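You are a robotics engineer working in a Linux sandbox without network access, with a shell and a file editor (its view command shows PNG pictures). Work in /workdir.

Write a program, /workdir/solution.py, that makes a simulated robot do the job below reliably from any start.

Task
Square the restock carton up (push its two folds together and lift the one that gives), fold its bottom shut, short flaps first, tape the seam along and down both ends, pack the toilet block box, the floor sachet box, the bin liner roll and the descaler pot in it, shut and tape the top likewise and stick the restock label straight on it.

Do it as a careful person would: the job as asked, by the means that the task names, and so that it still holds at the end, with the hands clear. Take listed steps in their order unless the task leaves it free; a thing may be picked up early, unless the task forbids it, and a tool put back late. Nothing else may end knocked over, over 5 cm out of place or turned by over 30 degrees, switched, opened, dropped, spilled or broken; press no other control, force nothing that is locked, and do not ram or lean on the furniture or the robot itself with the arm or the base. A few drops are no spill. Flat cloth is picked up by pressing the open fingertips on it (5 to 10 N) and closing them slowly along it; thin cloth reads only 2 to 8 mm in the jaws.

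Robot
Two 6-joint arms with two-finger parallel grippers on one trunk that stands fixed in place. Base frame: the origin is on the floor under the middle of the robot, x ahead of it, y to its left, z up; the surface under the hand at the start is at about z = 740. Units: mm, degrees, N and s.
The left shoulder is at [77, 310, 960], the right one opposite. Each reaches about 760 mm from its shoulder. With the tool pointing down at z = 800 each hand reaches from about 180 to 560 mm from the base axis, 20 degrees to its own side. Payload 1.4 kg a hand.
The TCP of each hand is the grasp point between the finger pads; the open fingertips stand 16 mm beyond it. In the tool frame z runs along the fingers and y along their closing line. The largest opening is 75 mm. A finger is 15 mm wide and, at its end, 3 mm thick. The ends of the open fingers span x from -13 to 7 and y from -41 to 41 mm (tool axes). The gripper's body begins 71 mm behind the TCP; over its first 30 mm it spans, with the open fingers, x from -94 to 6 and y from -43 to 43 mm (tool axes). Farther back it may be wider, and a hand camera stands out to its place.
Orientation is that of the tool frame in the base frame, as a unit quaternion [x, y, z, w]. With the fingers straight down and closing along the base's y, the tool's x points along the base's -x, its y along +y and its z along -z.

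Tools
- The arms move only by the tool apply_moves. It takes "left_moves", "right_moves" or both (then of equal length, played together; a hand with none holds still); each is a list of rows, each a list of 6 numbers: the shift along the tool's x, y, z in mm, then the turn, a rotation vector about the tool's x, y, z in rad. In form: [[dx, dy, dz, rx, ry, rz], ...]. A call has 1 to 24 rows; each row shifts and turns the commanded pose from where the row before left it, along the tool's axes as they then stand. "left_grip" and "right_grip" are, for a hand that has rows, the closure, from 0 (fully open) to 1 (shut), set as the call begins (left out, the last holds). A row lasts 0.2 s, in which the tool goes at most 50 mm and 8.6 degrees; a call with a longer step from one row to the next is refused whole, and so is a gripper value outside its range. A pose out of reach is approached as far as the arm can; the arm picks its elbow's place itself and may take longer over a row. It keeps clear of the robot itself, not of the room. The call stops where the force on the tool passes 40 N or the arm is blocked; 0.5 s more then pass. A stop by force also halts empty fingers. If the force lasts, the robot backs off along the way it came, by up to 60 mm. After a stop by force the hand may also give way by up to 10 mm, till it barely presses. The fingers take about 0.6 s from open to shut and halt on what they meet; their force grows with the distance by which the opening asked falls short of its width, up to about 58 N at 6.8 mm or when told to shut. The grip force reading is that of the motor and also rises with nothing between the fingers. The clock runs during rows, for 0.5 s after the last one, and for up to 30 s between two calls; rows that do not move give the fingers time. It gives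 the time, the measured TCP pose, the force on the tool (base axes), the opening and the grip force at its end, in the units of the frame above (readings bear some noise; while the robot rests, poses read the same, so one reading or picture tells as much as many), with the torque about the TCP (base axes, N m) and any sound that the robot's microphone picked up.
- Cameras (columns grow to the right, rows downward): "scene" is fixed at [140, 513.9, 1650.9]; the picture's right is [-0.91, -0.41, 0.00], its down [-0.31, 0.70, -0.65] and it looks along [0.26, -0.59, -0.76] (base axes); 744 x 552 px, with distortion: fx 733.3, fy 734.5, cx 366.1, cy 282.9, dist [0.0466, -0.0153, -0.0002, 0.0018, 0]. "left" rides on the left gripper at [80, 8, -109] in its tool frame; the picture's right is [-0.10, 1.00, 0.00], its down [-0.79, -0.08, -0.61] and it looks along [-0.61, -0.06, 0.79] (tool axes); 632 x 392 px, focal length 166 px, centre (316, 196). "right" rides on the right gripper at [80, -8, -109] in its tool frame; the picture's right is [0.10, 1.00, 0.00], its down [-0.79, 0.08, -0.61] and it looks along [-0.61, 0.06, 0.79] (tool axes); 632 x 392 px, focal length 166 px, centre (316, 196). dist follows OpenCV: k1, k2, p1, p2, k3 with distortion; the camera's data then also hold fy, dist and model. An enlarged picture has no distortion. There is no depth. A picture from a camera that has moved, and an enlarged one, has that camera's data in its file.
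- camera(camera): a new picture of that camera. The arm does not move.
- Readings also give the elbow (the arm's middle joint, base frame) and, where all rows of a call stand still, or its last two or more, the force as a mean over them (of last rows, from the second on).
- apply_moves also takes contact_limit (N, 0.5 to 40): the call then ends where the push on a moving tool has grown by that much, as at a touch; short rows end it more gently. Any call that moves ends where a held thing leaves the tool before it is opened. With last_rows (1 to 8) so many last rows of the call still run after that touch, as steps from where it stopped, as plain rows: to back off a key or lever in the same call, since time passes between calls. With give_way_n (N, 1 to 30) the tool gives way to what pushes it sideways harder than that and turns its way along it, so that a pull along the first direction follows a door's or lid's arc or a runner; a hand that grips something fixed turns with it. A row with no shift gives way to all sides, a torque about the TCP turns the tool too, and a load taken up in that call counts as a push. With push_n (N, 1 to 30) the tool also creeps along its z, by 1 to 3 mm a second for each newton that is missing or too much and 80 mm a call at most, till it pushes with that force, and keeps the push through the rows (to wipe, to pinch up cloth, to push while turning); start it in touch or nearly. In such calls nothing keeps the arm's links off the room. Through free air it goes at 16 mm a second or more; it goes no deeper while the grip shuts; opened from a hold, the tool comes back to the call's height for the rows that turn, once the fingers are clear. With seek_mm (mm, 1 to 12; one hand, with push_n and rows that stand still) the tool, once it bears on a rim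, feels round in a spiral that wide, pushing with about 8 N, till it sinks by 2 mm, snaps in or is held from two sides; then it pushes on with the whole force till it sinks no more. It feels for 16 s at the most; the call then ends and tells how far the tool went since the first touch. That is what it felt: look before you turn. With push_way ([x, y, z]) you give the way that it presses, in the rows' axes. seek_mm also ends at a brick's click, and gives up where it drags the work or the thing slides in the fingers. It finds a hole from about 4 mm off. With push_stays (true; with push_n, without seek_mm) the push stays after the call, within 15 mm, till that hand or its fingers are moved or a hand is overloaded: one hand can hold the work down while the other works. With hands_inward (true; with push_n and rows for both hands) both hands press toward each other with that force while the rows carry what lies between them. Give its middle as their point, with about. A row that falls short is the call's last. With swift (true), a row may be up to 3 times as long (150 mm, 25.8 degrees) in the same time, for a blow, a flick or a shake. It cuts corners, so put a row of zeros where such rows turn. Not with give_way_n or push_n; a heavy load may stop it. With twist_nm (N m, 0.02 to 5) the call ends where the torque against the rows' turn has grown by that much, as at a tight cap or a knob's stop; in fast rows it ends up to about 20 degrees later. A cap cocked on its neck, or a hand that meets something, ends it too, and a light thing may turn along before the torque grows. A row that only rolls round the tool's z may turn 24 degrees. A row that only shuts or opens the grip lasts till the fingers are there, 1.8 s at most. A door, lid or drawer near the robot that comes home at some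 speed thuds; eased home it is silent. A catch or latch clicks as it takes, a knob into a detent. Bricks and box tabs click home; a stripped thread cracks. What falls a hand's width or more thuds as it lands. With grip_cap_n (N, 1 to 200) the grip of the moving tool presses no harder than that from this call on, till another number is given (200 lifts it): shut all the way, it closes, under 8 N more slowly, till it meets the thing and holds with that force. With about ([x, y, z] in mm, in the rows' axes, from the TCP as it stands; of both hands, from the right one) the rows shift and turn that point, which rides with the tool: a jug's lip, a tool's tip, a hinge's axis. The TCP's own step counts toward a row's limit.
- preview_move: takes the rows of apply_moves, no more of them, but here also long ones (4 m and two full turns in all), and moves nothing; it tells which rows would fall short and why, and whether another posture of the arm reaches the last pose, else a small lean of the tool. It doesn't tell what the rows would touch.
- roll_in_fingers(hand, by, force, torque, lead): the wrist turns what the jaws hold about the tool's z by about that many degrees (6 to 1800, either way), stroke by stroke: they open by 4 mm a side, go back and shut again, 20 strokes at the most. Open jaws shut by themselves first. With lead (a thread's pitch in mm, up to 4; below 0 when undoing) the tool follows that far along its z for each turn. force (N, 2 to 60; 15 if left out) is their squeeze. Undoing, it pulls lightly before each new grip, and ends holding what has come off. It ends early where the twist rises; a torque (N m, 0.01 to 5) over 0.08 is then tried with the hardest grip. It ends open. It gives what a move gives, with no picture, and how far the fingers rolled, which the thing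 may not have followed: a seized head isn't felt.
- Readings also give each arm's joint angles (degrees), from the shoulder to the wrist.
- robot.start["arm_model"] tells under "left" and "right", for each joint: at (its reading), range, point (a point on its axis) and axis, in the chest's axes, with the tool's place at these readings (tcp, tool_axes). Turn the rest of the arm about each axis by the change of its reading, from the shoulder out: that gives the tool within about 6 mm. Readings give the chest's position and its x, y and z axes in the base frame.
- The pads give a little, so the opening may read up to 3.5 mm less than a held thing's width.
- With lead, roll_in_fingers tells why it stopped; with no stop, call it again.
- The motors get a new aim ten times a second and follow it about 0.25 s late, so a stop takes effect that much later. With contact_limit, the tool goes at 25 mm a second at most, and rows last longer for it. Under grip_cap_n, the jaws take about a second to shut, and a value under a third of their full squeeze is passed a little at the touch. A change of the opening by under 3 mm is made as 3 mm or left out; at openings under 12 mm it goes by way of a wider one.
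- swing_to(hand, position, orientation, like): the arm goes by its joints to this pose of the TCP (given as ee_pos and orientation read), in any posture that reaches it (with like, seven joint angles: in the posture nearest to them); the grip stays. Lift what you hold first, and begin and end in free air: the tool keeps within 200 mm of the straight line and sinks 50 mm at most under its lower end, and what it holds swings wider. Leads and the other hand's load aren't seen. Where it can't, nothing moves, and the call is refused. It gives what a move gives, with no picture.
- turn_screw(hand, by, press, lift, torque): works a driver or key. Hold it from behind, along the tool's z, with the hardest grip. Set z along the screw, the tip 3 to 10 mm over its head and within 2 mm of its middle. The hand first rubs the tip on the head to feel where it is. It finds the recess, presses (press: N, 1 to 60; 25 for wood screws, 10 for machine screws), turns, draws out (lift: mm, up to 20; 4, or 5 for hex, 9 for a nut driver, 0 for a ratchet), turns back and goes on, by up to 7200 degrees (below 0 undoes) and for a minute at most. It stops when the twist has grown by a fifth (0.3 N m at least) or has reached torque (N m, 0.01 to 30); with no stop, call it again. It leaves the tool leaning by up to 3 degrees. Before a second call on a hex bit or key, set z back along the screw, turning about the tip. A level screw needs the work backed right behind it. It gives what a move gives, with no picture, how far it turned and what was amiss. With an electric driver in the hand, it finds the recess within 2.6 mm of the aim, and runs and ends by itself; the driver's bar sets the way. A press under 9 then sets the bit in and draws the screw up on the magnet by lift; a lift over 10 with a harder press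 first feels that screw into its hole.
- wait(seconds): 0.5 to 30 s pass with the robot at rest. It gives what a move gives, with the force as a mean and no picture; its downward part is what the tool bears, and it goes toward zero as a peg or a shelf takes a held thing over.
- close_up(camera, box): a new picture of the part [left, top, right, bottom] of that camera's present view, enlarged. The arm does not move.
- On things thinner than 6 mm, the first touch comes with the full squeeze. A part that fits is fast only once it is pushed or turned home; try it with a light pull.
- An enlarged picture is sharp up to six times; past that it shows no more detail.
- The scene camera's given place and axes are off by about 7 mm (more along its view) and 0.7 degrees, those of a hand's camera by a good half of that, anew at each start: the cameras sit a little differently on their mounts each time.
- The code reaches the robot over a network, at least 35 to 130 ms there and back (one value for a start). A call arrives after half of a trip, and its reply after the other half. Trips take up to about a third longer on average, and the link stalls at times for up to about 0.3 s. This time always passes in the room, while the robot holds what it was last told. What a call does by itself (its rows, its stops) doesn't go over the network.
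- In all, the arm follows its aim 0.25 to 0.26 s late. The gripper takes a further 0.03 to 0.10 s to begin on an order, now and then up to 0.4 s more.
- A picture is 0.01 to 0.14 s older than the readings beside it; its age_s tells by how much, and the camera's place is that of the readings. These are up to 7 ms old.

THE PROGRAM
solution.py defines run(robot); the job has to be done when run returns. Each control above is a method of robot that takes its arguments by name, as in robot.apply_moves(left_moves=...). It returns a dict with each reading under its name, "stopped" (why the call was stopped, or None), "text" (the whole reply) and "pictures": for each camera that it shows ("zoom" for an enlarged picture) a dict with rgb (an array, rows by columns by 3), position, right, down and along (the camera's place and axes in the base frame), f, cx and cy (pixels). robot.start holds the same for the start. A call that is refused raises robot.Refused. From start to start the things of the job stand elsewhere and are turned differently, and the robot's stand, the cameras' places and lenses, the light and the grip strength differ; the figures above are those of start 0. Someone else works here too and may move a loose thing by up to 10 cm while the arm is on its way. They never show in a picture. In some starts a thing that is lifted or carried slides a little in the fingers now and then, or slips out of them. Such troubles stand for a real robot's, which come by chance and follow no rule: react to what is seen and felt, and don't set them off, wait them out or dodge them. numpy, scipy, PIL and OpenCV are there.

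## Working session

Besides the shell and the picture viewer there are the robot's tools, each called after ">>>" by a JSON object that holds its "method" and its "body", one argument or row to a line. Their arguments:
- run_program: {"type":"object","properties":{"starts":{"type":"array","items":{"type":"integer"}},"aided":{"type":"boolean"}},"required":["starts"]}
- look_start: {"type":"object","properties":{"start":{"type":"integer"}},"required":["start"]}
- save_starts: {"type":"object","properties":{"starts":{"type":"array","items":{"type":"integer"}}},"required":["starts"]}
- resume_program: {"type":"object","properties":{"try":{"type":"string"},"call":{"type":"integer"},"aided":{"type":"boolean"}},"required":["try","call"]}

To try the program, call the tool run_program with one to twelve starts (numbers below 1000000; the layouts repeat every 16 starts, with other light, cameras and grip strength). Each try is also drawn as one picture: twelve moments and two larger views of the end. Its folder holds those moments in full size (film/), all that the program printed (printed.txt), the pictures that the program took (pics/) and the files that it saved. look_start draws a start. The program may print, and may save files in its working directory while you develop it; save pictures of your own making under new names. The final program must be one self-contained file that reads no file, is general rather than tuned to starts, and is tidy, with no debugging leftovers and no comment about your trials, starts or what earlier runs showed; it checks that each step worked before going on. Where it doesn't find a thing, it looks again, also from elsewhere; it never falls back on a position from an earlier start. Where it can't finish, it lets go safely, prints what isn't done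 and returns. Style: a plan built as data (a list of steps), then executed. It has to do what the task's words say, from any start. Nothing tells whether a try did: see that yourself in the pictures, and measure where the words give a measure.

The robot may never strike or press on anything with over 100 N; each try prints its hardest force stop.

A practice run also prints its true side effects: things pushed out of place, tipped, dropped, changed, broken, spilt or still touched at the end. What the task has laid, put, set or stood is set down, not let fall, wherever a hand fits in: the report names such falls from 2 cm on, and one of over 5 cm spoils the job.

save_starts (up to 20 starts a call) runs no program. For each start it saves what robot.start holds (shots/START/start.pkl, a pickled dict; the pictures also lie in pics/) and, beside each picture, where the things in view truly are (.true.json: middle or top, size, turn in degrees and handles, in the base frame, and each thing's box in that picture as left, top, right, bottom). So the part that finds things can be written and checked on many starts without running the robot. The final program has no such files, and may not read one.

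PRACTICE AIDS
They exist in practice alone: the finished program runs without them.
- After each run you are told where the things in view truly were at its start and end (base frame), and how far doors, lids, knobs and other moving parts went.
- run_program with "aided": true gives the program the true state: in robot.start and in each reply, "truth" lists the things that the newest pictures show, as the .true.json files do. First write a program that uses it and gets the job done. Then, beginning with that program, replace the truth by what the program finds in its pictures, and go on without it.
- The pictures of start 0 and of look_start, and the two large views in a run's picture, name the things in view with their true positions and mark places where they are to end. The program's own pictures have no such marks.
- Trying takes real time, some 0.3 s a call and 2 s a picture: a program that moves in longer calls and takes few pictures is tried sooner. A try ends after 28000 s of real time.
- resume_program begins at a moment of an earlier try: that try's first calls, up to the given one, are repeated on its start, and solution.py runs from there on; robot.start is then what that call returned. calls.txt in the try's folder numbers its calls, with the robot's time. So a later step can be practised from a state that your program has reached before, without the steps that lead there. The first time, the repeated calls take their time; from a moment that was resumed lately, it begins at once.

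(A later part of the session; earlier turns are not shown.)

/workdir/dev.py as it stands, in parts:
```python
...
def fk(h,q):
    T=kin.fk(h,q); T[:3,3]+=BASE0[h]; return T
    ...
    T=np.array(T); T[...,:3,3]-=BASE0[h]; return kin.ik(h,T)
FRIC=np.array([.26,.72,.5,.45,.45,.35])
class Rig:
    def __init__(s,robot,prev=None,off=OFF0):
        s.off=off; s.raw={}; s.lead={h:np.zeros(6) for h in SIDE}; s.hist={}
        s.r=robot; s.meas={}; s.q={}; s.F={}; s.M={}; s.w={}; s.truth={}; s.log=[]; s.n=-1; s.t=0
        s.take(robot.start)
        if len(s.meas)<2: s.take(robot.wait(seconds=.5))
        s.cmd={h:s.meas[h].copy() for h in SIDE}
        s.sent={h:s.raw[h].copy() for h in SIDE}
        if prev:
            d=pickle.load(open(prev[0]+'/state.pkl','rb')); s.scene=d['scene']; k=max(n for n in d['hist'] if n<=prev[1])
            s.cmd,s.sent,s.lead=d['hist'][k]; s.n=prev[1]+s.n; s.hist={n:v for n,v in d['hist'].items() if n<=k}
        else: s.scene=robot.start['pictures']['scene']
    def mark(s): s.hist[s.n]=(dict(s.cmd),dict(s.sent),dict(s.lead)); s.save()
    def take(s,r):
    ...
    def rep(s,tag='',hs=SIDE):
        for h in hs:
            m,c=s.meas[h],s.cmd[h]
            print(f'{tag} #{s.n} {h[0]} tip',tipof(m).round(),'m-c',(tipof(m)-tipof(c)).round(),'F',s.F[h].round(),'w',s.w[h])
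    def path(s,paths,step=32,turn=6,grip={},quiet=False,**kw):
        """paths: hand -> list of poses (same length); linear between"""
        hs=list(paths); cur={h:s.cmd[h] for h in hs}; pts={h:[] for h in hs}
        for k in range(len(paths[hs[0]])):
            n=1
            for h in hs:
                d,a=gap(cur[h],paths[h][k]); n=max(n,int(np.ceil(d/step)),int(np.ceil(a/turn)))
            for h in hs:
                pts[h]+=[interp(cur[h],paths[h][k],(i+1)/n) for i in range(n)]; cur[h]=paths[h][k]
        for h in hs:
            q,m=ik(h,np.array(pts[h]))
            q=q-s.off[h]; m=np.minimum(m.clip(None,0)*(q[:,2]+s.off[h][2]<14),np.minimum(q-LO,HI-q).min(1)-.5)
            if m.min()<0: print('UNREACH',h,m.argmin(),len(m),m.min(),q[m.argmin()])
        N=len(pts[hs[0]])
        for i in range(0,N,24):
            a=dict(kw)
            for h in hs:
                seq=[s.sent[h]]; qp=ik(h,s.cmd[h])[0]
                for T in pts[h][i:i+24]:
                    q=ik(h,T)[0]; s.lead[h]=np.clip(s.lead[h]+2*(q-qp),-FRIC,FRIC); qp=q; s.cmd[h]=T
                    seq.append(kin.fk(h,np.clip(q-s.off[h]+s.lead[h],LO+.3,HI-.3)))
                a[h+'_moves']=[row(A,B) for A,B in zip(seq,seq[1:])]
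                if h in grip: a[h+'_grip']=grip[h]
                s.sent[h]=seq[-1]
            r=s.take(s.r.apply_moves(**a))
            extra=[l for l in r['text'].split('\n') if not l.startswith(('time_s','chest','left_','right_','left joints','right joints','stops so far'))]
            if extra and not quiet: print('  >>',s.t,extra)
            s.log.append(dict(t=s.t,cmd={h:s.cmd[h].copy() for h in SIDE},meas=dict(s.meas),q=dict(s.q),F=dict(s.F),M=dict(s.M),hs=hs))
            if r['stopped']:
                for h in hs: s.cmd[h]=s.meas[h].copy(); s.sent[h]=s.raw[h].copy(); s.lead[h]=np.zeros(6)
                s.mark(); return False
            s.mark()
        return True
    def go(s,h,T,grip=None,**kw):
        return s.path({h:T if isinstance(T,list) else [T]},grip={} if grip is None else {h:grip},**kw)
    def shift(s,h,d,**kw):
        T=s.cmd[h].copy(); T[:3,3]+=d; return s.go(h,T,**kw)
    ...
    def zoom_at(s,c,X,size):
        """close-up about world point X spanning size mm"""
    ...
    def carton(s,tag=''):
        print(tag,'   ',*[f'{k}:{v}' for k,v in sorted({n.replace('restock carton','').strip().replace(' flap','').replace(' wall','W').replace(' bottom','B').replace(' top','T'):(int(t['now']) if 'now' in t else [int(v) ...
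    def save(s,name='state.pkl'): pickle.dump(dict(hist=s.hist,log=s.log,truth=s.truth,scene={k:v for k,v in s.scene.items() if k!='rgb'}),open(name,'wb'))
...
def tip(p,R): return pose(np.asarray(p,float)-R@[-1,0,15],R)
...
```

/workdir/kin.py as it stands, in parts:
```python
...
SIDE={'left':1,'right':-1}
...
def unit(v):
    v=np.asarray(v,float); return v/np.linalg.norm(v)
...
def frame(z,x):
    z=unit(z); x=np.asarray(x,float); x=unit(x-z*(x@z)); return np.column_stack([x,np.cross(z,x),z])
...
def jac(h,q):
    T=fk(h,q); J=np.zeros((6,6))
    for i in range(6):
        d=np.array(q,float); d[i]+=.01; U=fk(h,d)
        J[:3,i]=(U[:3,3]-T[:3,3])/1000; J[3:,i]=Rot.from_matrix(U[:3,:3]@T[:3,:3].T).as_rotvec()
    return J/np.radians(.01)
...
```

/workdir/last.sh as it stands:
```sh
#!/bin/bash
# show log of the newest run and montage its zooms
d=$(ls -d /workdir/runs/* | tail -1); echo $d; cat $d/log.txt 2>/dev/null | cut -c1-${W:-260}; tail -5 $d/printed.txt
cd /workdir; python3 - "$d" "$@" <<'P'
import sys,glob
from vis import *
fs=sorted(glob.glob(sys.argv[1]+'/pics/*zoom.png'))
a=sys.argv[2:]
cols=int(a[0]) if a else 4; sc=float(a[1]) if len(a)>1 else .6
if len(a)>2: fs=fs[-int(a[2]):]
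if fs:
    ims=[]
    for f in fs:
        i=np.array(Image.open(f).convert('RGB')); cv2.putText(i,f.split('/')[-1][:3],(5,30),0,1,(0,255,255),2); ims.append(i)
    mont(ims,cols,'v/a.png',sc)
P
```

```bash
cd /workdir && python3 - <<'E'
s=open('dev.py').read()
s=s.replace("FRIC=np.array([.26,.72,.5,.45,.45,.35])","""FRIC=np.array([.26,.72,.5,.45,.45,.35])
KJ=np.array([80,80,80,11.5,11.5,11.])
def bend(h,q,F):
    if not np.any(F): return 0
    R=kin.fk(h,q)[:3,:3]
    return np.degrees(kin.jac(h,q).T@np.r_[F,np.cross(R@[-1,0,13],F)/1000]/KJ)""")
s=s.replace("s.off=off; s.raw={};","s.push={h:np.zeros(3) for h in SIDE}; s.off=off; s.raw={};")
s=s.replace("s.cmd,s.sent,s.lead=d['hist'][k];","s.cmd,s.sent,s.lead,s.push=d['hist'][k];")
s=s.replace("(dict(s.cmd),dict(s.sent),dict(s.lead))","(dict(s.cmd),dict(s.sent),dict(s.lead),dict(s.push))")
s=s.replace("grip={},quiet=False,**kw):","grip={},quiet=False,push={},**kw):")
s=s.replace("n=max(n,int(np.ceil(d/step)),int(np.ceil(a/turn)))","n=max(n,int(np.ceil(d/step)),int(np.ceil(a/turn)),int(np.ceil(np.linalg.norm(push.get(h,s.push[h])-s.push[h])/2/len(paths[h]))))")
s=s.replace("        N=len(pts[hs[0]])\n","        N=len(pts[hs[0]]); fs={h:np.linspace(s.push[h],push.get(h,s.push[h]),N+1)[1:] for h in hs}\n")
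s=s.replace("for T in pts[h][i:i+24]:","for T,F in zip(pts[h][i:i+24],fs[h][i:i+24]):")
s=s.replace("qp=q; s.cmd[h]=T\n","qp=q; s.cmd[h]=T; s.push[h]=F\n")
s=s.replace("q-s.off[h]+s.lead[h],","q-s.off[h]+s.lead[h]+bend(h,q,F),")
s=s.replace("s.lead[h]=np.zeros(6)\n                s.mark(); return False","s.lead[h]=np.zeros(6); s.push[h]=np.zeros(3)\n                s.mark(); return False")
s=s.replace("""else [int(v) for v in (*t['centre'],t['yaw'],t['tilt'])]) for n,t in s.truth.items() if n.startswith('restock carton') and 'inside' not in n}.items())])""","""else [int(v) for v in (*t['centre'],t['yaw'],t['tilt'])]) for n,t in s.truth.items() if n.startswith('restock carton') and 'inside' not in n}.items())],s.truth.get('restock carton back wall',{}).get('centre'))""")
open('dev.py','w').write(s)
E
cat > solution.py <<'E'
import sys; sys.path.insert(0,'/workdir')
from dev import *
def run(robot):
    g=Rig(robot); C=np.array([420,-220,790.])
    RL=frame([0.25,-.45,-.8],[-1,0,0]); RR=frame([0.25,.35,-.85],[-1,0,0])
    g.path({'left':[tip([400,20,900],RL),tip([420,5,770],RL)],'right':[tip([400,-450,900],RR),tip([420,-440,770],RR)]},grip={'left':1,'right':1})
    g.path({'left':[tip([420,5,743],RL)],'right':[tip([420,-440,745],RR)]},step=8)
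    g.path({'left':[tip([420,-12,743],RL)],'right':[tip([420,-424,745],RR)]},step=8); g.rep('in')
    for F in (8,12,16,20,24,28):
        g.path({h:[g.cmd[h]] for h in SIDE},push={'left':np.array([0,-F,-2.]),'right':np.array([0,F,0.])}); g.rep(f'F{F}')
        g.zoom_at('scene',C,600); g.carton()
E
```

```text
(no output)
```

>>> {"method": "run_program", "body": {
  "starts": [0],
  "aided": true
}}

```text
start 0: the program ran to its end; ended at 14 s after 15 calls; force stops 0; side effects: restock carton is still touched; restock carton right is still touched; picture: runs/010_start0/film.png
truly, at the start (base frame, mm): restock carton middle [420.0, -135.0, 742.0], turned -90.0 degrees; toilet block box middle [415.0, 100.0, 760.0], turned 28.0 degrees; restock carton inside top [375.0, -135.0, 828.0], turned -90.0 degrees; floor sachet box middle [458.0, 237.0, 758.0], turned 58.0 degrees; bin liner roll middle [613.0, -26.0, 758.0], turned -118.0 degrees; descaler pot middle [323.0, 236.0, 760.0], turned -176.0 degrees; restock label middle [595.0, 115.0, 815.0], turned -90.0 degrees; restock carton back bottom flap middle [326.0, -305.0, 752.0], turned to 0.0 degrees (shut 90.0, open 0.0); red tape gun middle [449.0, -571.0, 769.0], turned 10.0 degrees; restock carton back wall middle [420.0, -305.0, 752.0], turned to 178.0 degrees (shut 90.0, open 0.0); restock carton back top flap middle [514.0, -305.0, 752.0], turned to 0.0 degrees (shut 90.0, open 0.0); restock carton front bottom flap middle [326.0, -135.0, 742.0], turned to 0.0 degrees (shut 90.0, open 0.0)
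truly, at the end (base frame, mm): restock carton middle [421.0, -131.0, 742.0], turned -90.0 degrees; toilet block box middle [415.0, 100.0, 760.0], turned 28.0 degrees; restock carton inside top [376.0, -132.0, 829.0], turned -90.0 degrees; floor sachet box middle [458.0, 237.0, 758.0], turned 58.0 degrees; bin liner roll middle [613.0, -26.0, 758.0], turned -118.0 degrees; descaler pot middle [323.0, 236.0, 760.0], turned -176.0 degrees; restock label middle [595.0, 115.0, 815.0], turned -90.0 degrees; restock carton right wall middle [422.0, -336.0, 745.0], turned to 2.0 degrees (shut 90.0, open 0.0); restock carton left wall middle [421.0, -96.0, 749.0], turned to 2.0 degrees (shut 90.0, open 0.0); restock carton right bottom flap middle [332.0, -337.0, 745.0], turned to -0.0 degrees (shut 90.0, open 0.0); restock carton back wall middle [422.0, -301.0, 752.0], turned to 178.0 degrees (shut 90.0, open 0.0); restock carton left bottom flap middle [331.0, -97.0, 749.0], turned to 0.0 degrees (shut 90.0, open 0.0); restock carton left top flap middle [511.0, -95.0, 749.0], turned to 0.0 degrees (shut 90.0, open 0.0); red tape gun middle [449.0, -571.0, 769.0], turned 10.0 degrees; restock carton back bottom flap middle [328.0, -302.0, 752.0], turned to 0.0 degrees (shut 90.0, open 0.0); restock carton front bottom flap middle [327.0, -132.0, 742.0], turned to 0.0 degrees (shut 90.0, open 0.0)
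truly, parts that move: restock carton back bottom flap turns from 90 (shut) to 0 (open) degrees: 0 at the start, 0 to 0 on the way, 0 at the end; restock carton back wall turns from 90 (shut) to 0 (open) degrees: 178 at the start, 178 to 178 on the way, 178 at the end; restock carton back top flap turns from 90 (shut) to 0 (open) degrees: 0 at the start, 0 to 0 on the way, 0 at the end; restock carton front bottom flap turns from 90 (shut) to 0 (open) degrees: 0 at the start, 0 to 0 on the way, 0 at the end; restock carton left wall turns from 90 (shut) to 0 (open) degrees: 2 at the start, 2 to 2 on the way, 2 at the end; restock carton left bottom flap turns from 90 (shut) to 0 (open) degrees: 0 at the start, 0 to 0 on the way, 0 at the end; restock carton left top flap turns from 90 (shut) to 0 (open) degrees: 0 at the start, 0 to 0 on the way, 0 at the end; restock carton front top flap turns from 90 (shut) to 0 (open) degrees: 0 at the start, 0 to 0 on the way, 0 at the end
```

```bash
cd /workdir && ./last.sh 3 .5
```

```text
/workdir/runs/010_start0
in #3 l tip [420.  -7. 745.] m-c [-0.  5.  2.] F [-2.  4.  4.] w 0.0
in #3 r tip [ 419. -427.  743.] m-c [-1. -3. -2.] F [ 5. -4. -2.] w 0.0
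F8 #4 l tip [420. -13. 746.] m-c [-0. -1.  3.] F [-1.  9.  6.] w 0.0
F8 #4 r tip [ 418. -421.  744.] m-c [-2.  3. -1.] F [-2. -7.  0.] w 0.0
     :[420, -131, 742, -90, 0] backB:0 backT:0 backW:178 frontB:0 frontT:0 leftB:0 leftT:0 leftW:2 [420.0, -301.0, 752.0]
F12 #6 l tip [419. -14. 746.] m-c [-1. -2.  3.] F [-2. 13.  5.] w 0.0
F12 #6 r tip [ 419. -420.  744.] m-c [-1.  4. -1.] F [ -2. -10.  -1.] w 0.0
     :[420, -131, 742, -90, 0] backB:0 backT:0 backW:178 frontB:0 frontT:0 leftB:0 leftT:0 leftW:2 [420.0, -301.0, 752.0]
F16 #8 l tip [420. -15. 747.] m-c [-0. -3.  4.] F [-4. 15.  5.] w 0.0
F16 #8 r tip [ 419. -419.  745.] m-c [-1.  5. -0.] F [  2. -16.  -2.] w 0.0
     :[420, -131, 742, -90, 0] backB:0 backT:0 backW:178 frontB:0 frontT:0 leftB:0 leftT:0 leftW:2 [420.0, -301.0, 752.0]
F20 #10 l tip [420. -16. 747.] m-c [-0. -4.  4.] F [-3. 22.  4.] w 0.0
F20 #10 r tip [ 419. -418.  745.] m-c [-1.  6. -0.] F [  0. -20.  -1.] w 0.0
     :[420, -131, 742, -90, 0] backB:0 backT:0 backW:178 frontB:0 frontT:0 leftB:0 leftT:0 leftW:2 [421.0, -301.0, 752.0]
F24 #12 l tip [420. -18. 748.] m-c [ 0. -6.  5.] F [ 0. 22.  5.] w 0.0
F24 #12 r tip [ 420. -417.  745.] m-c [0. 7. 0.] F [  0. -22.  -2.] w 0.0
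     :[421, -131, 742, -90, 0] backB:0 backT:0 backW:178 frontB:0 frontT:0 leftB:0 leftT:0 leftW:2 [421.0, -301.0, 752.0]
F28 #14 l tip [420. -19. 749.] m-c [-0. -7.  6.] F [-3. 28.  2.] w 0.0
F28 #14 r tip [ 419. -415.  745.] m-c [-1.  9. -0.] F [  1. -27.  -0.] w 0.0
     :[421, -131, 742, -90, 0] backB:0 backT:0 backW:178 frontB:0 frontT:0 leftB:0 leftT:0 leftW:2 [422.0, -301.0, 752.0]
```

```bash
cd /workdir && cat > solution.py <<'E'
import sys; sys.path.insert(0,'/workdir')
from dev import *
def run(robot):
    g=Rig(robot,('/workdir/runs/010_start0',14)); C=np.array([420,-220,790.])
    RL=frame([0.25,-.45,-.8],[-1,0,0]); RR=frame([0.25,.35,-.85],[-1,0,0])
    for dz in (5,5,5,10,10,10):
        g.shift('right',[0,0,dz],step=3); g.rep(f'lift')
        g.zoom_at('scene',C,600); g.carton()
E
```

```text
(no output)
```

>>> {"method": "resume_program", "body": {
  "try": "010_start0",
  "call": 14,
  "aided": true
}}

```text
start 0: the program ran to its end; ended at 21 s after 12 calls; force stops 0; side effects: restock carton is still touched; restock carton right is still touched; picture: runs/011_start0/film.png
truly, at the start (base frame, mm): restock carton middle [420.0, -135.0, 742.0], turned -90.0 degrees; toilet block box middle [415.0, 100.0, 760.0], turned 28.0 degrees; restock carton inside top [375.0, -135.0, 828.0], turned -90.0 degrees; floor sachet box middle [458.0, 237.0, 758.0], turned 58.0 degrees; bin liner roll middle [613.0, -26.0, 758.0], turned -118.0 degrees; descaler pot middle [323.0, 236.0, 760.0], turned -176.0 degrees; restock label middle [595.0, 115.0, 815.0], turned -90.0 degrees; restock carton back bottom flap middle [326.0, -305.0, 752.0], turned to 0.0 degrees (shut 90.0, open 0.0); red tape gun middle [449.0, -571.0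, 769.0], turned 10.0 degrees; restock carton back wall middle [420.0, -305.0, 752.0], turned to 178.0 degrees (shut 90.0, open 0.0); restock carton back top flap middle [514.0, -305.0, 752.0], turned to 0.0 degrees (shut 90.0, open 0.0); restock carton front bottom flap middle [326.0, -135.0, 742.0], turned to 0.0 degrees (shut 90.0, open 0.0)
truly, at the end (base frame, mm): restock carton middle [422.0, -131.0, 756.0], turned -89.0 degrees; toilet block box middle [415.0, 100.0, 760.0], turned 28.0 degrees; restock carton inside top [377.0, -121.0, 842.0], turned -89.0 degrees; floor sachet box middle [458.0, 237.0, 758.0], turned 58.0 degrees; bin liner roll middle [613.0, -26.0, 758.0], turned -118.0 degrees; descaler pot middle [323.0, 236.0, 760.0], turned -176.0 degrees; restock label middle [595.0, 115.0, 815.0], turned -90.0 degrees; restock carton left wall middle [421.0, -95.0, 758.0], turned to 2.0 degrees (shut 90.0, open 0.0); restock carton right wall middle [424.0, -334.0, 783.0], turned to 2.0 degrees (shut 90.0, open 0.0); restock carton right bottom flap middle [334.0, -335.0, 783.0], turned to -0.0 degrees (shut 90.0, open 0.0); restock carton left bottom flap middle [331.0, -96.0, 758.0], turned to 0.0 degrees (shut 90.0, open 0.0); restock carton back wall middle [424.0, -298.0, 785.0], turned to 178.0 degrees (shut 90.0, open 0.0); restock carton left top flap middle [511.0, -94.0, 758.0], turned to 0.0 degrees (shut 90.0, open 0.0); red tape gun middle [449.0, -571.0, 769.0], turned 10.0 degrees; restock carton back bottom flap middle [330.0, -300.0, 785.0], turned to 0.0 degrees (shut 90.0, open 0.0); restock carton front bottom flap middle [328.0, -132.0, 756.0], turned to 0.0 degrees (shut 90.0, open 0.0)
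truly, parts that move: restock carton back bottom flap turns from 90 (shut) to 0 (open) degrees: 0 at the start, 0 to 0 on the way, 0 at the end; restock carton back wall turns from 90 (shut) to 0 (open) degrees: 178 at the start, 178 to 178 on the way, 178 at the end; restock carton back top flap turns from 90 (shut) to 0 (open) degrees: 0 at the start, 0 to 0 on the way, 0 at the end; restock carton front bottom flap turns from 90 (shut) to 0 (open) degrees: 0 at the start, 0 to 0 on the way, 0 at the end; restock carton left wall turns from 90 (shut) to 0 (open) degrees: 2 at the start, 2 to 2 on the way, 2 at the end; restock carton left bottom flap turns from 90 (shut) to 0 (open) degrees: 0 at the start, 0 to 0 on the way, 0 at the end; restock carton left top flap turns from 90 (shut) to 0 (open) degrees: 0 at the start, 0 to 0 on the way, 0 at the end; restock carton front top flap turns from 90 (shut) to 0 (open) degrees: 0 at the start, 0 to 0 on the way, 0 at the end
```

```bash
cd /workdir && ./last.sh 3 .5
```

```text
/workdir/runs/011_start0
lift #15 l tip [420. -19. 749.] m-c [ 0. -7.  6.] F [-3. 28.  4.] w 0.0
lift #15 r tip [ 422. -416.  747.] m-c [ 2.  8. -3.] F [  1. -27.  -2.] w 0.0
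     :[421, -131, 742, -90, 0] backB:0 backT:0 backW:178 frontB:0 frontT:0 leftB:0 leftT:0 leftW:2 [423.0, -301.0, 752.0]
lift #17 l tip [420. -19. 749.] m-c [ 0. -7.  6.] F [-3. 28.  4.] w 0.0
lift #17 r tip [ 424. -416.  752.] m-c [ 4.  8. -3.] F [ -0. -26.  -2.] w 0.0
     :[422, -131, 744, -89, 1] backB:0 backT:0 backW:178 frontB:0 frontT:0 leftB:0 leftT:0 leftW:2 [424.0, -301.0, 756.0]
lift #19 l tip [420. -19. 749.] m-c [ 0. -7.  6.] F [-3. 27.  3.] w 0.0
lift #19 r tip [ 425. -415.  759.] m-c [ 5.  9. -1.] F [ -2. -23.  -1.] w 0.0
     :[422, -131, 746, -89, 2] backB:0 backT:0 backW:178 frontB:0 frontT:0 leftB:0 leftT:0 leftW:2 [425.0, -301.0, 761.0]
lift #21 l tip [420. -19. 749.] m-c [ 0. -7.  6.] F [-2. 28.  3.] w 0.0
lift #21 r tip [ 426. -415.  771.] m-c [6. 9. 1.] F [  0. -25.  -2.] w 0.0
     :[422, -131, 749, -89, 4] backB:0 backT:0 backW:178 frontB:0 frontT:0 leftB:0 leftT:0 leftW:2 [425.0, -300.0, 770.0]
lift #23 l tip [420. -19. 749.] m-c [ 0. -7.  6.] F [-3. 27.  3.] w 0.0
lift #23 r tip [ 425. -414.  783.] m-c [ 5. 10.  3.] F [  1. -24.  -1.] w 0.0
     :[422, -131, 752, -89, 5] backB:0 backT:0 backW:178 frontB:0 frontT:0 leftB:0 leftT:0 leftW:2 [424.0, -299.0, 778.0]
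lift #25 l tip [420. -19. 749.] m-c [ 0. -7.  6.] F [-3. 28.  3.] w 0.0
lift #25 r tip [ 424. -413.  794.] m-c [ 4. 11.  4.] F [ -1. -24.   0.] w 0.0
     :[422, -131, 756, -89, 7] backB:0 backT:0 backW:178 frontB:0 frontT:0 leftB:0 leftT:0 leftW:2 [424.0, -298.0, 785.0]
```

```bash
cd /workdir && cat > solution.py <<'E'
import sys; sys.path.insert(0,'/workdir')
from dev import *
def run(robot):
    g=Rig(robot); C=np.array([420,-220,790.])
    RL=frame([0.25,-.45,-.8],[-1,0,0]); RR=frame([0.25,.35,-.85],[-1,0,0])
    g.path({'left':[tip([400,20,900],RL),tip([420,5,770],RL)],'right':[tip([400,-450,900],RR),tip([420,-440,770],RR)]},grip={'left':1,'right':1})
    Z=np.zeros(3)
    for zr in (748,750,752,754):
        g.path({'left':[tip([420,5,743],RL)],'right':[tip([420,-440,zr],RR)]},step=8)
        g.path({'left':[tip([420,-12,743],RL)],'right':[tip([420,-424,zr],RR)]},step=8); g.rep(f'in {zr}')
        g.zoom_at('right',[420,-425,750],60);g.zoom_at('left',[420,-15,745],60)
        g.path({h:[g.cmd[h]] for h in SIDE},push={'left':np.array([0,-22,-2.]),'right':np.array([0,22,0.])}); g.rep(f'F')
        g.shift('right',[0,0,15],step=3); g.rep(f'lift')
        g.zoom_at('scene',C,600); g.carton()
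        if g.truth['restock carton back wall']['now']<175: break
        g.shift('right',[0,0,-15],step=5)
        g.path({h:[g.cmd[h]] for h in SIDE},push={'left':Z,'right':Z})
E
```

```text
(no output)
```

>>> {"method": "run_program", "body": {
  "starts": [0],
  "aided": true
}}

```text
start 0: the program ran to its end; ended at 35 s after 26 calls; force stops 0; side effects: restock carton is still touched; restock carton right is still touched; restock carton back is still touched; picture: runs/012_start0/film.png
truly, at the start (base frame, mm): restock carton middle [420.0, -135.0, 742.0], turned -90.0 degrees; toilet block box middle [415.0, 100.0, 760.0], turned 28.0 degrees; restock carton inside top [375.0, -135.0, 828.0], turned -90.0 degrees; floor sachet box middle [458.0, 237.0, 758.0], turned 58.0 degrees; bin liner roll middle [613.0, -26.0, 758.0], turned -118.0 degrees; descaler pot middle [323.0, 236.0, 760.0], turned -176.0 degrees; restock label middle [595.0, 115.0, 815.0], turned -90.0 degrees; restock carton back bottom flap middle [326.0, -305.0, 752.0], turned to 0.0 degrees (shut 90.0, open 0.0); red tape gun middle [449.0, -571.0, 769.0], turned 10.0 degrees; restock carton back wall middle [420.0, -305.0, 752.0], turned to 178.0 degrees (shut 90.0, open 0.0); restock carton back top flap middle [514.0, -305.0, 752.0], turned to 0.0 degrees (shut 90.0, open 0.0); restock carton front bottom flap middle [326.0, -135.0, 742.0], turned to 0.0 degrees (shut 90.0, open 0.0)
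truly, at the end (base frame, mm): restock carton middle [426.0, -131.0, 742.0], turned -88.0 degrees; toilet block box middle [415.0, 100.0, 760.0], turned 28.0 degrees; restock carton inside top [381.0, -133.0, 828.0], turned -88.0 degrees; floor sachet box middle [458.0, 237.0, 758.0], turned 58.0 degrees; bin liner roll middle [613.0, -26.0, 758.0], turned -118.0 degrees; descaler pot middle [323.0, 236.0, 760.0], turned -176.0 degrees; restock label middle [595.0, 115.0, 815.0], turned -90.0 degrees; restock carton left wall middle [425.0, -95.0, 756.0], turned to 7.2 degrees (shut 90.0, open 0.0); restock carton right wall middle [432.0, -336.0, 752.0], turned to 7.2 degrees (shut 90.0, open 0.0); restock carton right bottom flap middle [342.0, -339.0, 752.0], turned to 0.0 degrees (shut 90.0, open 0.0); restock carton left bottom flap middle [335.0, -98.0, 756.0], turned to 0.0 degrees (shut 90.0, open 0.0); restock carton back wall middle [431.0, -300.0, 767.0], turned to 172.8 degrees (shut 90.0, open 0.0); restock carton left top flap middle [515.0, -93.0, 756.0], turned to 0.0 degrees (shut 90.0, open 0.0); red tape gun middle [449.0, -571.0, 769.0], turned 10.0 degrees; restock carton back bottom flap middle [337.0, -303.0, 767.0], turned to 0.0 degrees (shut 90.0, open 0.0); restock carton front bottom flap middle [332.0, -134.0, 742.0], turned to 0.1 degrees (shut 90.0, open 0.0)
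truly, parts that move: restock carton back bottom flap turns from 90 (shut) to 0 (open) degrees: 0 at the start, 0 to 0 on the way, 0 at the end; restock carton back wall turns from 90 (shut) to 0 (open) degrees: 178 at the start, 172.8 to 178 on the way, 172.8 at the end; restock carton back top flap turns from 90 (shut) to 0 (open) degrees: 0 at the start, 0 to 0 on the way, 0 at the end; restock carton front bottom flap turns from 90 (shut) to 0 (open) degrees: 0 at the start, 0 to 0.1 on the way, 0.1 at the end; restock carton left wall turns from 90 (shut) to 0 (open) degrees: 2 at the start, 2 to 7.2 on the way, 7.2 at the end; restock carton left bottom flap turns from 90 (shut) to 0 (open) degrees: 0 at the start, 0 to 0 on the way, 0 at the end; restock carton left top flap turns from 90 (shut) to 0 (open) degrees: 0 at the start, 0 to 0 on the way, 0 at the end; restock carton front top flap turns from 90 (shut) to 0 (open) degrees: 0 at the start, 0 to 0 on the way, 0 at the end
```

```bash
cd /workdir && ./last.sh 3 .6
```

```text
/workdir/runs/012_start0
in 748 #3 l tip [419. -10. 745.] m-c [-1.  2.  2.] F [0. 2. 2.] w 0.0
in 748 #3 r tip [ 419. -425.  745.] m-c [-1. -1. -3.] F [ 6. -4. -3.] w 0.0
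F #6 l tip [419. -17. 748.] m-c [-1. -5.  5.] F [-2. 22.  3.] w 0.0
F #6 r tip [ 419. -418.  747.] m-c [-1.  6. -1.] F [ -0. -20.  -1.] w 0.0
lift #7 l tip [419. -17. 747.] m-c [-1. -5.  4.] F [-1. 22.  4.] w 0.0
lift #7 r tip [ 424. -417.  762.] m-c [ 4.  7. -1.] F [  0. -20.  -1.] w 0.0
     :[422, -131, 746, -89, 2] backB:0 backT:0 backW:178 frontB:0 frontT:0 leftB:0 leftT:0 leftW:2 [425.0, -301.0, 762.0]
in 750 #12 l tip [421. -10. 745.] m-c [1. 2. 2.] F [-4.  5.  3.] w 0.0
in 750 #12 r tip [ 419. -425.  748.] m-c [-1. -1. -2.] F [ 6. -4. -3.] w 0.0
F #15 l tip [421. -17. 747.] m-c [ 1. -5.  4.] F [-1. 21.  6.] w 0.0
F #15 r tip [ 420. -418.  749.] m-c [-0.  6. -1.] F [ -0. -20.  -0.] w 0.0
lift #16 l tip [421. -17. 748.] m-c [ 1. -5.  5.] F [-2. 22.  3.] w 0.0
lift #16 r tip [ 424. -418.  764.] m-c [ 4.  6. -1.] F [ -2. -19.  -1.] w 0.0
     :[424, -131, 746, -88, 2] backB:0 backT:0 backW:178 frontB:0 frontT:0 leftB:0 leftT:0 leftW:2 [430.0, -300.0, 762.0]
in 752 #21 l tip [423. -11. 745.] m-c [3. 1. 2.] F [-3.  3.  3.] w 0.0
in 752 #21 r tip [ 418. -425.  750.] m-c [-2. -1. -2.] F [ 7. -6. -3.] w 0.0
F #24 l tip [423. -17. 748.] m-c [ 3. -5.  5.] F [-2. 22.  3.] w 0.0
F #24 r tip [ 420. -418.  752.] m-c [-0.  6.  0.] F [  0. -21.  -0.] w 0.0
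lift #25 l tip [423. -17. 748.] m-c [ 3. -5.  5.] F [-2. 21.  2.] w 0.0
lift #25 r tip [ 423. -417.  768.] m-c [3. 7. 1.] F [ -0. -19.  -1.] w 0.0
     :[426, -131, 742, -88, 0] backB:0 backT:0 backW:172 frontB:0 frontT:0 leftB:0 leftT:0 leftW:7 [431.0, -300.0, 767.0]
```

View /workdir/v/a.png

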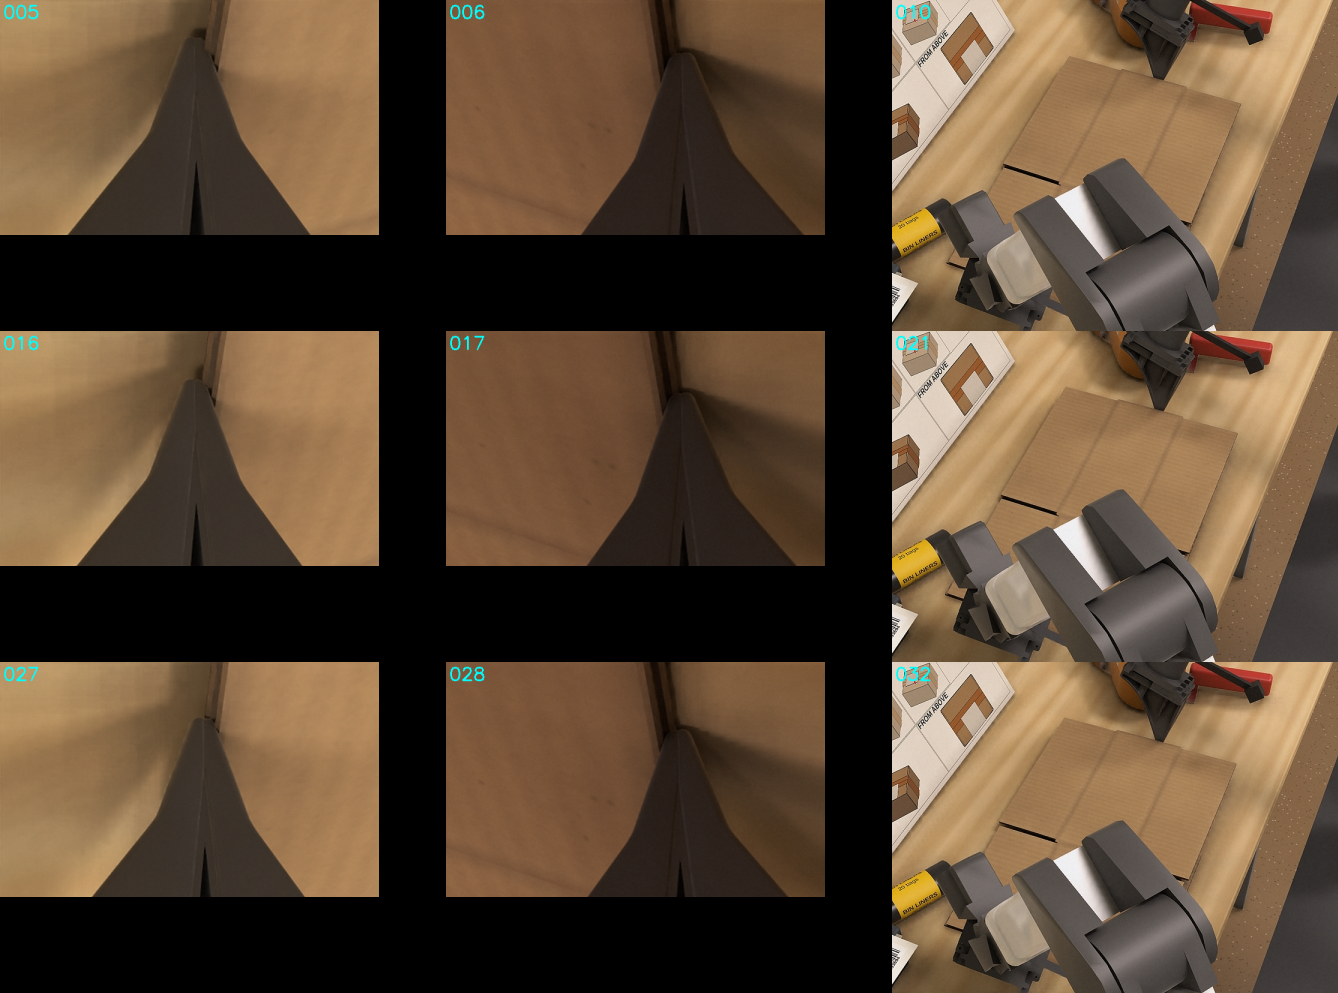

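```bash
cd /workdir && cat > solution.py <<'E'
import sys; sys.path.insert(0,'/workdir')
from dev import *
def run(robot):
    g=Rig(robot,('/workdir/runs/012_start0',26)); C=np.array([420,-170,820.])
    RL=frame([0.25,-.45,-.8],[-1,0,0]); RR=frame([0.25,.35,-.85],[-1,0,0])
    A=np.array([420,-11,744.])
    def P(a): return np.array([423,-251-173*np.cos(np.radians(a)),746+173*np.sin(np.radians(a))])
    for a0,a1,F in ((7,20,10),(20,45,6),(45,70,5),(70,90,5),(90,100,5)):
        u=unit(A-P(a1))
        g.path({'left':[g.cmd['left']]*6,'right':[tip(P(a),RR) for a in np.linspace(a0,a1,7)[1:]]},push={'left':np.array([0,-F*u[1],-2]),'right':F*u})
        g.rep(f'arc{a1}'); g.zoom_at('scene',C,600); g.carton()
    g.shift('right',[0,-100,20],step=15,push={'right':np.zeros(3)});g.zoom_at('scene',C,600); g.carton()
    g.take(g.r.wait(seconds=10));g.zoom_at('scene',C,600); g.carton()
E
```

```text
(no output)
```

>>> {"method": "resume_program", "body": {
  "try": "012_start0",
  "call": 26,
  "aided": true
}}

```text
start 0: the program ran to its end; ended at 58 s after 14 calls; force stops 0; side effects: none; picture: runs/013_start0/film.png
truly, at the start (base frame, mm): restock carton middle [420.0, -135.0, 742.0], turned -90.0 degrees; toilet block box middle [415.0, 100.0, 760.0], turned 28.0 degrees; restock carton inside top [375.0, -135.0, 828.0], turned -90.0 degrees; floor sachet box middle [458.0, 237.0, 758.0], turned 58.0 degrees; bin liner roll middle [613.0, -26.0, 758.0], turned -118.0 degrees; descaler pot middle [323.0, 236.0, 760.0], turned -176.0 degrees; restock label middle [595.0, 115.0, 815.0], turned -90.0 degrees; restock carton back bottom flap middle [326.0, -305.0, 752.0], turned to 0.0 degrees (shut 90.0, open 0.0); red tape gun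 middle [449.0, -571.0, 769.0], turned 10.0 degrees; restock carton back wall middle [420.0, -305.0, 752.0], turned to 178.0 degrees (shut 90.0, open 0.0); restock carton back top flap middle [514.0, -305.0, 752.0], turned to 0.0 degrees (shut 90.0, open 0.0); restock carton front bottom flap middle [326.0, -135.0, 742.0], turned to 0.0 degrees (shut 90.0, open 0.0)
truly, at the end (base frame, mm): restock carton middle [423.0, -144.0, 742.0], turned -89.0 degrees; toilet block box middle [415.0, 100.0, 760.0], turned 28.0 degrees; restock carton inside top [378.0, -145.0, 828.0], turned -89.0 degrees; floor sachet box middle [458.0, 237.0, 758.0], turned 58.0 degrees; bin liner roll middle [613.0, -26.0, 758.0], turned -118.0 degrees; descaler pot middle [323.0, 236.0, 760.0], turned -176.0 degrees; restock label middle [595.0, 115.0, 815.0], turned -90.0 degrees; restock carton left wall middle [422.0, -91.0, 796.0], turned to 36.2 degrees (shut 90.0, open 0.0); restock carton back wall middle [424.0, -281.0, 846.0], turned to 143.8 degrees (shut 90.0, open 0.0); restock carton left bottom flap middle [332.0, -93.0, 796.0], turned to 0.0 degrees (shut 90.0, open 0.0); restock carton left top flap middle [512.0, -91.0, 795.0], turned to 0.5 degrees (shut 90.0, open 0.0); restock carton back bottom flap middle [331.0, -282.0, 846.0], turned to 0.0 degrees (shut 90.0, open 0.0); restock carton back top flap middle [518.0, -280.0, 846.0], turned to 0.0 degrees (shut 90.0, open 0.0); restock carton right wall middle [425.0, -334.0, 792.0], turned to 36.2 degrees (shut 90.0, open 0.0); restock carton front bottom flap middle [329.0, -145.0, 742.0], turned to 0.1 degrees (shut 90.0, open 0.0); restock carton front top flap middle [517.0, -143.0, 742.0], turned to 0.1 degrees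 (shut 90.0, open 0.0)
truly, parts that move: restock carton back bottom flap turns from 90 (shut) to 0 (open) degrees: 0 at the start, 0 to 0 on the way, 0 at the end; restock carton back wall turns from 90 (shut) to 0 (open) degrees: 178 at the start, 70.8 to 178 on the way, 143.8 at the end; restock carton back top flap turns from 90 (shut) to 0 (open) degrees: 0 at the start, 0 to 0 on the way, 0 at the end; restock carton front bottom flap turns from 90 (shut) to 0 (open) degrees: 0 at the start, 0 to 0.1 on the way, 0.1 at the end; restock carton left wall turns from 90 (shut) to 0 (open) degrees: 2 at the start, 2 to 109.2 on the way, 36.2 at the end; restock carton left bottom flap turns from 90 (shut) to 0 (open) degrees: 0 at the start, 0 to 0 on the way, 0 at the end; restock carton left top flap turns from 90 (shut) to 0 (open) degrees: 0 at the start, 0 to 0.5 on the way, 0.5 at the end; restock carton front top flap turns from 90 (shut) to 0 (open) degrees: 0 at the start, 0 to 0.1 on the way, 0.1 at the end
```

```bash
cd /workdir && ./last.sh 4 .45
```

```text
/workdir/runs/013_start0
arc20 #27 l tip [422. -14. 746.] m-c [ 2. -2.  3.] F [-1. 10.  4.] w 0.0
arc20 #27 r tip [ 423. -413.  800.] m-c [-0.  1. -5.] F [ 1. -9. -2.] w 0.0
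     :[426, -132, 742, -88, 0] backB:0 backW:161 frontB:0 frontT:0 leftB:0 leftT:0 leftW:18 rightB:0 [431.0, -293.0, 800.0]
arc45 #29 l tip [422. -13. 745.] m-c [ 2. -1.  2.] F [0. 7. 5.] w 0.0
arc45 #29 r tip [ 424. -372.  867.] m-c [ 1.  1. -1.] F [ 3. -7.  3.] w 0.0
     :[427, -132, 742, -88, 0] backB:0 backT:0 backW:134 frontB:0 frontT:0 leftB:0 leftT:0 leftW:45 rightB:0 [431.0, -251.0, 867.0]
arc70 #31 l tip [422. -13. 745.] m-c [ 2. -1.  2.] F [-2.  5.  4.] w 0.0
arc70 #31 r tip [ 421. -304.  908.] m-c [-2.  6. -0.] F [ 8. -7.  3.] w 0.0
     :[427, -134, 743, -88, 0] backB:0 backT:0 backW:106 frontB:0 frontT:0 leftB:0 leftT:0 leftW:73 rightB:0 [428.0, -182.0, 909.0]
arc90 #33 l tip [422. -13. 745.] m-c [ 2. -1.  2.] F [-3.  6.  3.] w 0.0
arc90 #33 r tip [ 418. -243.  916.] m-c [-5.  8. -3.] F [ 7. -4.  2.] w 0.0
     :[426, -135, 743, -88, 1] backB:0 backW:85 frontB:0 frontT:0 leftB:0 leftT:0 leftW:95 rightB:0 rightT:0 [426.0, -121.0, 916.0]
arc100 #35 l tip [422. -13. 745.] m-c [ 2. -1.  2.] F [-2.  3.  3.] w 0.0
arc100 #35 r tip [ 414. -223.  909.] m-c [-9. -2. -7.] F [ 3. -4.  0.] w 0.0
     :[425, -153, 745, -89, 2] backB:0 backT:0 backW:70 leftB:0 leftT:0 leftW:109 rightB:0 rightT:0 rightW:109 [424.0, -102.0, 911.0]
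     :[423, -143, 742, -89, 0] backB:0 backT:0 backW:142 frontB:0 frontT:0 leftB:0 leftT:0 leftW:37 rightB:0 [424.0, -278.0, 849.0]
     :[423, -144, 742, -89, 0] backB:0 backT:0 backW:143 frontB:0 frontT:0 leftB:0 leftT:0 leftW:36 rightB:0 [424.0, -281.0, 846.0]
```

View /workdir/v/a.png

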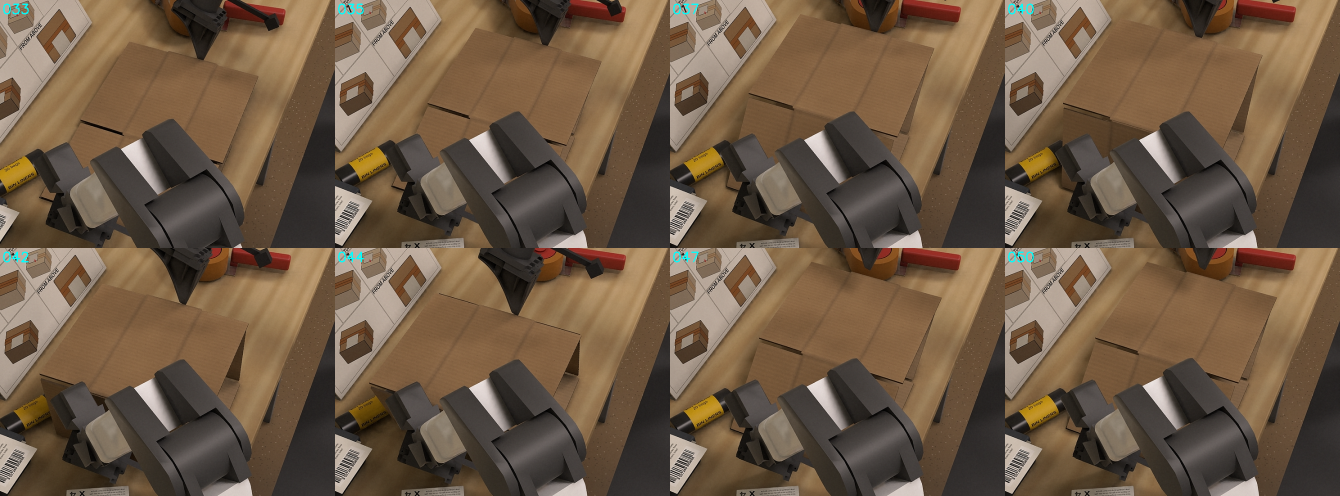

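```bash
cd /workdir && cat > solution.py <<'E'
import sys; sys.path.insert(0,'/workdir')
from dev import *
def run(robot):
    g=Rig(robot,('/workdir/runs/013_start0',32)); C=np.array([420,-120,820.]); Z=np.zeros(3)
    RL=frame([0.25,-.45,-.8],[-1,0,0]); RR=frame([0.25,.35,-.85],[-1,0,0])
    def P(a,r=173): return np.array([423,-251-r*np.cos(np.radians(a)),746+r*np.sin(np.radians(a))])
    def see(t): g.rep(t,['right']); g.zoom_at('scene',C,700); g.carton()
    g.go('right',[tip(P(a),RR) for a in (75,80,85)],push={'right':np.array([0,1,-3.])}); see('85')
    RL2=frame([0.45,-.55,-.7],[-1,0,0])
    g.go('left',[tip([420,10,760],RL),tip([400,30,880],RL),tip([300,150,960],RL2)],push={'left':Z}); see('left away')
    for top in (125,140,155):
        g.go('right',[tip(P(a),RR) for a in np.arange(90,top+1,5)],push={'right':np.array([0,0,-1.])}); see(f'over {top}')
        g.go('right',[tip(P(a),RR) for a in np.arange(top,84,-5)],push={'right':Z}); see(f'back')
        g.go('right',[tip(P(70),RR)]); see(f'back70')
        g.go('right',[tip(P(85),RR)])
E
```

```text
(no output)
```

>>> {"method": "resume_program", "body": {
  "try": "013_start0",
  "call": 32,
  "aided": true
}}

```text
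start 0: the program ran to its end; ended at 69 s after 25 calls; force stops 0; side effects: none; picture: runs/014_start0/film.png
truly, at the start (base frame, mm): restock carton middle [420.0, -135.0, 742.0], turned -90.0 degrees; toilet block box middle [415.0, 100.0, 760.0], turned 28.0 degrees; restock carton inside top [375.0, -135.0, 828.0], turned -90.0 degrees; floor sachet box middle [458.0, 237.0, 758.0], turned 58.0 degrees; bin liner roll middle [613.0, -26.0, 758.0], turned -118.0 degrees; descaler pot middle [323.0, 236.0, 760.0], turned -176.0 degrees; restock label middle [595.0, 115.0, 815.0], turned -90.0 degrees; restock carton back bottom flap middle [326.0, -305.0, 752.0], turned to 0.0 degrees (shut 90.0, open 0.0); red tape gun middle [449.0, -571.0, 769.0], turned 10.0 degrees; restock carton back wall middle [420.0, -305.0, 752.0], turned to 178.0 degrees (shut 90.0, open 0.0); restock carton back top flap middle [514.0, -305.0, 752.0], turned to 0.0 degrees (shut 90.0, open 0.0); restock carton front bottom flap middle [326.0, -135.0, 742.0], turned to 0.0 degrees (shut 90.0, open 0.0)
truly, at the end (base frame, mm): restock carton middle [429.0, -68.0, 742.0], turned -90.0 degrees; toilet block box middle [415.0, 100.0, 760.0], turned 28.0 degrees; restock carton inside top [384.0, -69.0, 828.0], turned -90.0 degrees; floor sachet box middle [458.0, 237.0, 758.0], turned 58.0 degrees; bin liner roll middle [613.0, -26.0, 758.0], turned -118.0 degrees; descaler pot middle [323.0, 236.0, 760.0], turned -176.0 degrees; restock label middle [595.0, 115.0, 815.0], turned -90.0 degrees; restock carton back wall middle [430.0, -224.0, 813.0], turned to 156.6 degrees (shut 90.0, open 0.0); restock carton back bottom flap middle [336.0, -225.0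, 813.0], turned to 0.0 degrees (shut 90.0, open 0.0); restock carton back top flap middle [524.0, -224.0, 813.0], turned to 0.0 degrees (shut 90.0, open 0.0); restock carton right bottom flap middle [340.0, -268.0, 776.0], turned to 0.0 degrees (shut 90.0, open 0.0); restock carton left bottom flap middle [339.0, -26.0, 779.0], turned to 0.0 degrees (shut 90.0, open 0.0); restock carton front bottom flap middle [335.0, -69.0, 742.0], turned to 0.1 degrees (shut 90.0, open 0.0); restock carton left wall middle [429.0, -26.0, 779.0], turned to 23.4 degrees (shut 90.0, open 0.0); restock carton front top flap middle [523.0, -68.0, 742.0], turned to 0.2 degrees (shut 90.0, open 0.0); restock carton left top flap middle [519.0, -25.0, 779.0], turned to 0.0 degrees (shut 90.0, open 0.0)
truly, parts that move: restock carton back bottom flap turns from 90 (shut) to 0 (open) degrees: 0 at the start, 0 to 0 on the way, 0 at the end; restock carton back wall turns from 90 (shut) to 0 (open) degrees: 178 at the start, 94.8 to 178 on the way, 156.6 at the end; restock carton back top flap turns from 90 (shut) to 0 (open) degrees: 0 at the start, 0 to 0 on the way, 0 at the end; restock carton front bottom flap turns from 90 (shut) to 0 (open) degrees: 0 at the start, 0 to 0.1 on the way, 0.1 at the end; restock carton left wall turns from 90 (shut) to 0 (open) degrees: 7.2 at the start, 7.2 to 85.2 on the way, 23.4 at the end; restock carton right wall turns from 90 (shut) to 0 (open) degrees: 7.2 at the start, 7.2 to 85.2 on the way, 23.4 at the end; restock carton right bottom flap turns from 90 (shut) to 0 (open) degrees: 0 at the start, 0 to 0 on the way, 0 at the end; restock carton left bottom flap turns from 90 (shut) to 0 (open) degrees: 0 at the start, 0 to 0 on the way,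 0 at the end
```

```bash
cd /workdir && ./last.sh 4 .45
```

```text
/workdir/runs/014_start0
85 #33 r tip [ 420. -272.  915.] m-c [-3. -6. -3.] F [ 5. -4.  3.] w 0.0
     :[426, -134, 743, -88, 1] backB:0 backW:94 frontB:0 frontT:0 leftB:0 leftT:0 leftW:85 rightB:0 rightW:85 [427.0, -149.0, 916.0]
left away #35 r tip [ 420. -269.  915.] m-c [-3. -3. -4.] F [ 4. -3.  2.] w 0.0
     :[429, -69, 742, -90, 0] backB:0 backT:0 backW:151 frontB:0 frontT:0 leftB:0 leftW:29 rightB:0 rightW:29 [430.0, -217.0, 828.0]
over 125 #37 r tip [ 420. -153.  883.] m-c [-3. -2. -4.] F [ 1. -0.  2.] w 0.0
     :[429, -69, 742, -90, 0] backB:0 backT:0 backW:155 frontB:0 leftB:0 leftT:0 leftW:24 rightB:0 rightW:24 [430.0, -223.0, 817.0]
back #39 r tip [ 421. -267.  916.] m-c [-2. -1. -2.] F [-6.  2. -2.] w 0.0
     :[429, -69, 742, -90, 0] backB:0 backT:0 backW:155 frontB:0 frontT:0 leftB:0 leftW:24 rightB:0 rightW:24 [430.0, -223.0, 817.0]
back70 #41 r tip [ 420. -311.  908.] m-c [-3. -1. -1.] F [-6.  2. -1.] w 0.0
     :[429, -69, 742, -90, 0] backB:0 backT:0 backW:155 frontB:0 leftB:0 leftW:24 rightB:0 rightW:24 [430.0, -223.0, 817.0]
over 140 #44 r tip [ 420. -121.  854.] m-c [-3. -2. -3.] F [-2. -1.  2.] w 0.0
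     :[429, -69, 742, -90, 0] backB:0 backT:0 backW:155 frontB:0 frontT:0 leftB:0 leftT:0 leftW:24 rightW:24 [430.0, -223.0, 817.0]
back #46 r tip [ 422. -267.  917.] m-c [-1. -1. -2.] F [-7.  2. -2.] w 0.0
     :[429, -69, 742, -90, 0] backB:0 backT:0 backW:155 frontB:0 frontT:0 leftB:0 leftW:24 rightB:0 rightW:24 [430.0, -223.0, 817.0]
back70 #48 r tip [ 421. -311.  907.] m-c [-2. -1. -2.] F [-4.  2. -2.] w 0.0
     :[429, -69, 742, -90, 0] backB:0 backT:0 backW:155 frontB:0 leftB:0 leftW:24 rightB:0 rightW:24 [430.0, -223.0, 817.0]
over 155 #51 r tip [419. -97. 815.] m-c [-4. -3. -4.] F [ 1. -2.  2.] w 0.0
     :[429, -68, 742, -90, 0] backB:0 backT:0 backW:156 frontB:0 frontT:0 leftB:0 leftT:0 leftW:23 rightW:23 [430.0, -224.0, 813.0]
back #53 r tip [ 422. -267.  918.] m-c [-1. -1. -1.] F [-5.  2. -1.] w 0.0
     :[429, -68, 742, -90, 0] backB:0 backT:0 backW:156 frontB:0 frontT:0 leftB:0 leftW:23 rightB:0 rightW:23 [430.0, -224.0, 813.0]
back70 #55 r tip [ 421. -310.  907.] m-c [-2. -0. -2.] F [-2.  1. -1.] w 0.0
     :[429, -68, 742, -90, 0] backB:0 backT:0 backW:156 frontB:0 leftB:0 leftW:23 rightB:0 rightW:23 [430.0, -224.0, 813.0]
```

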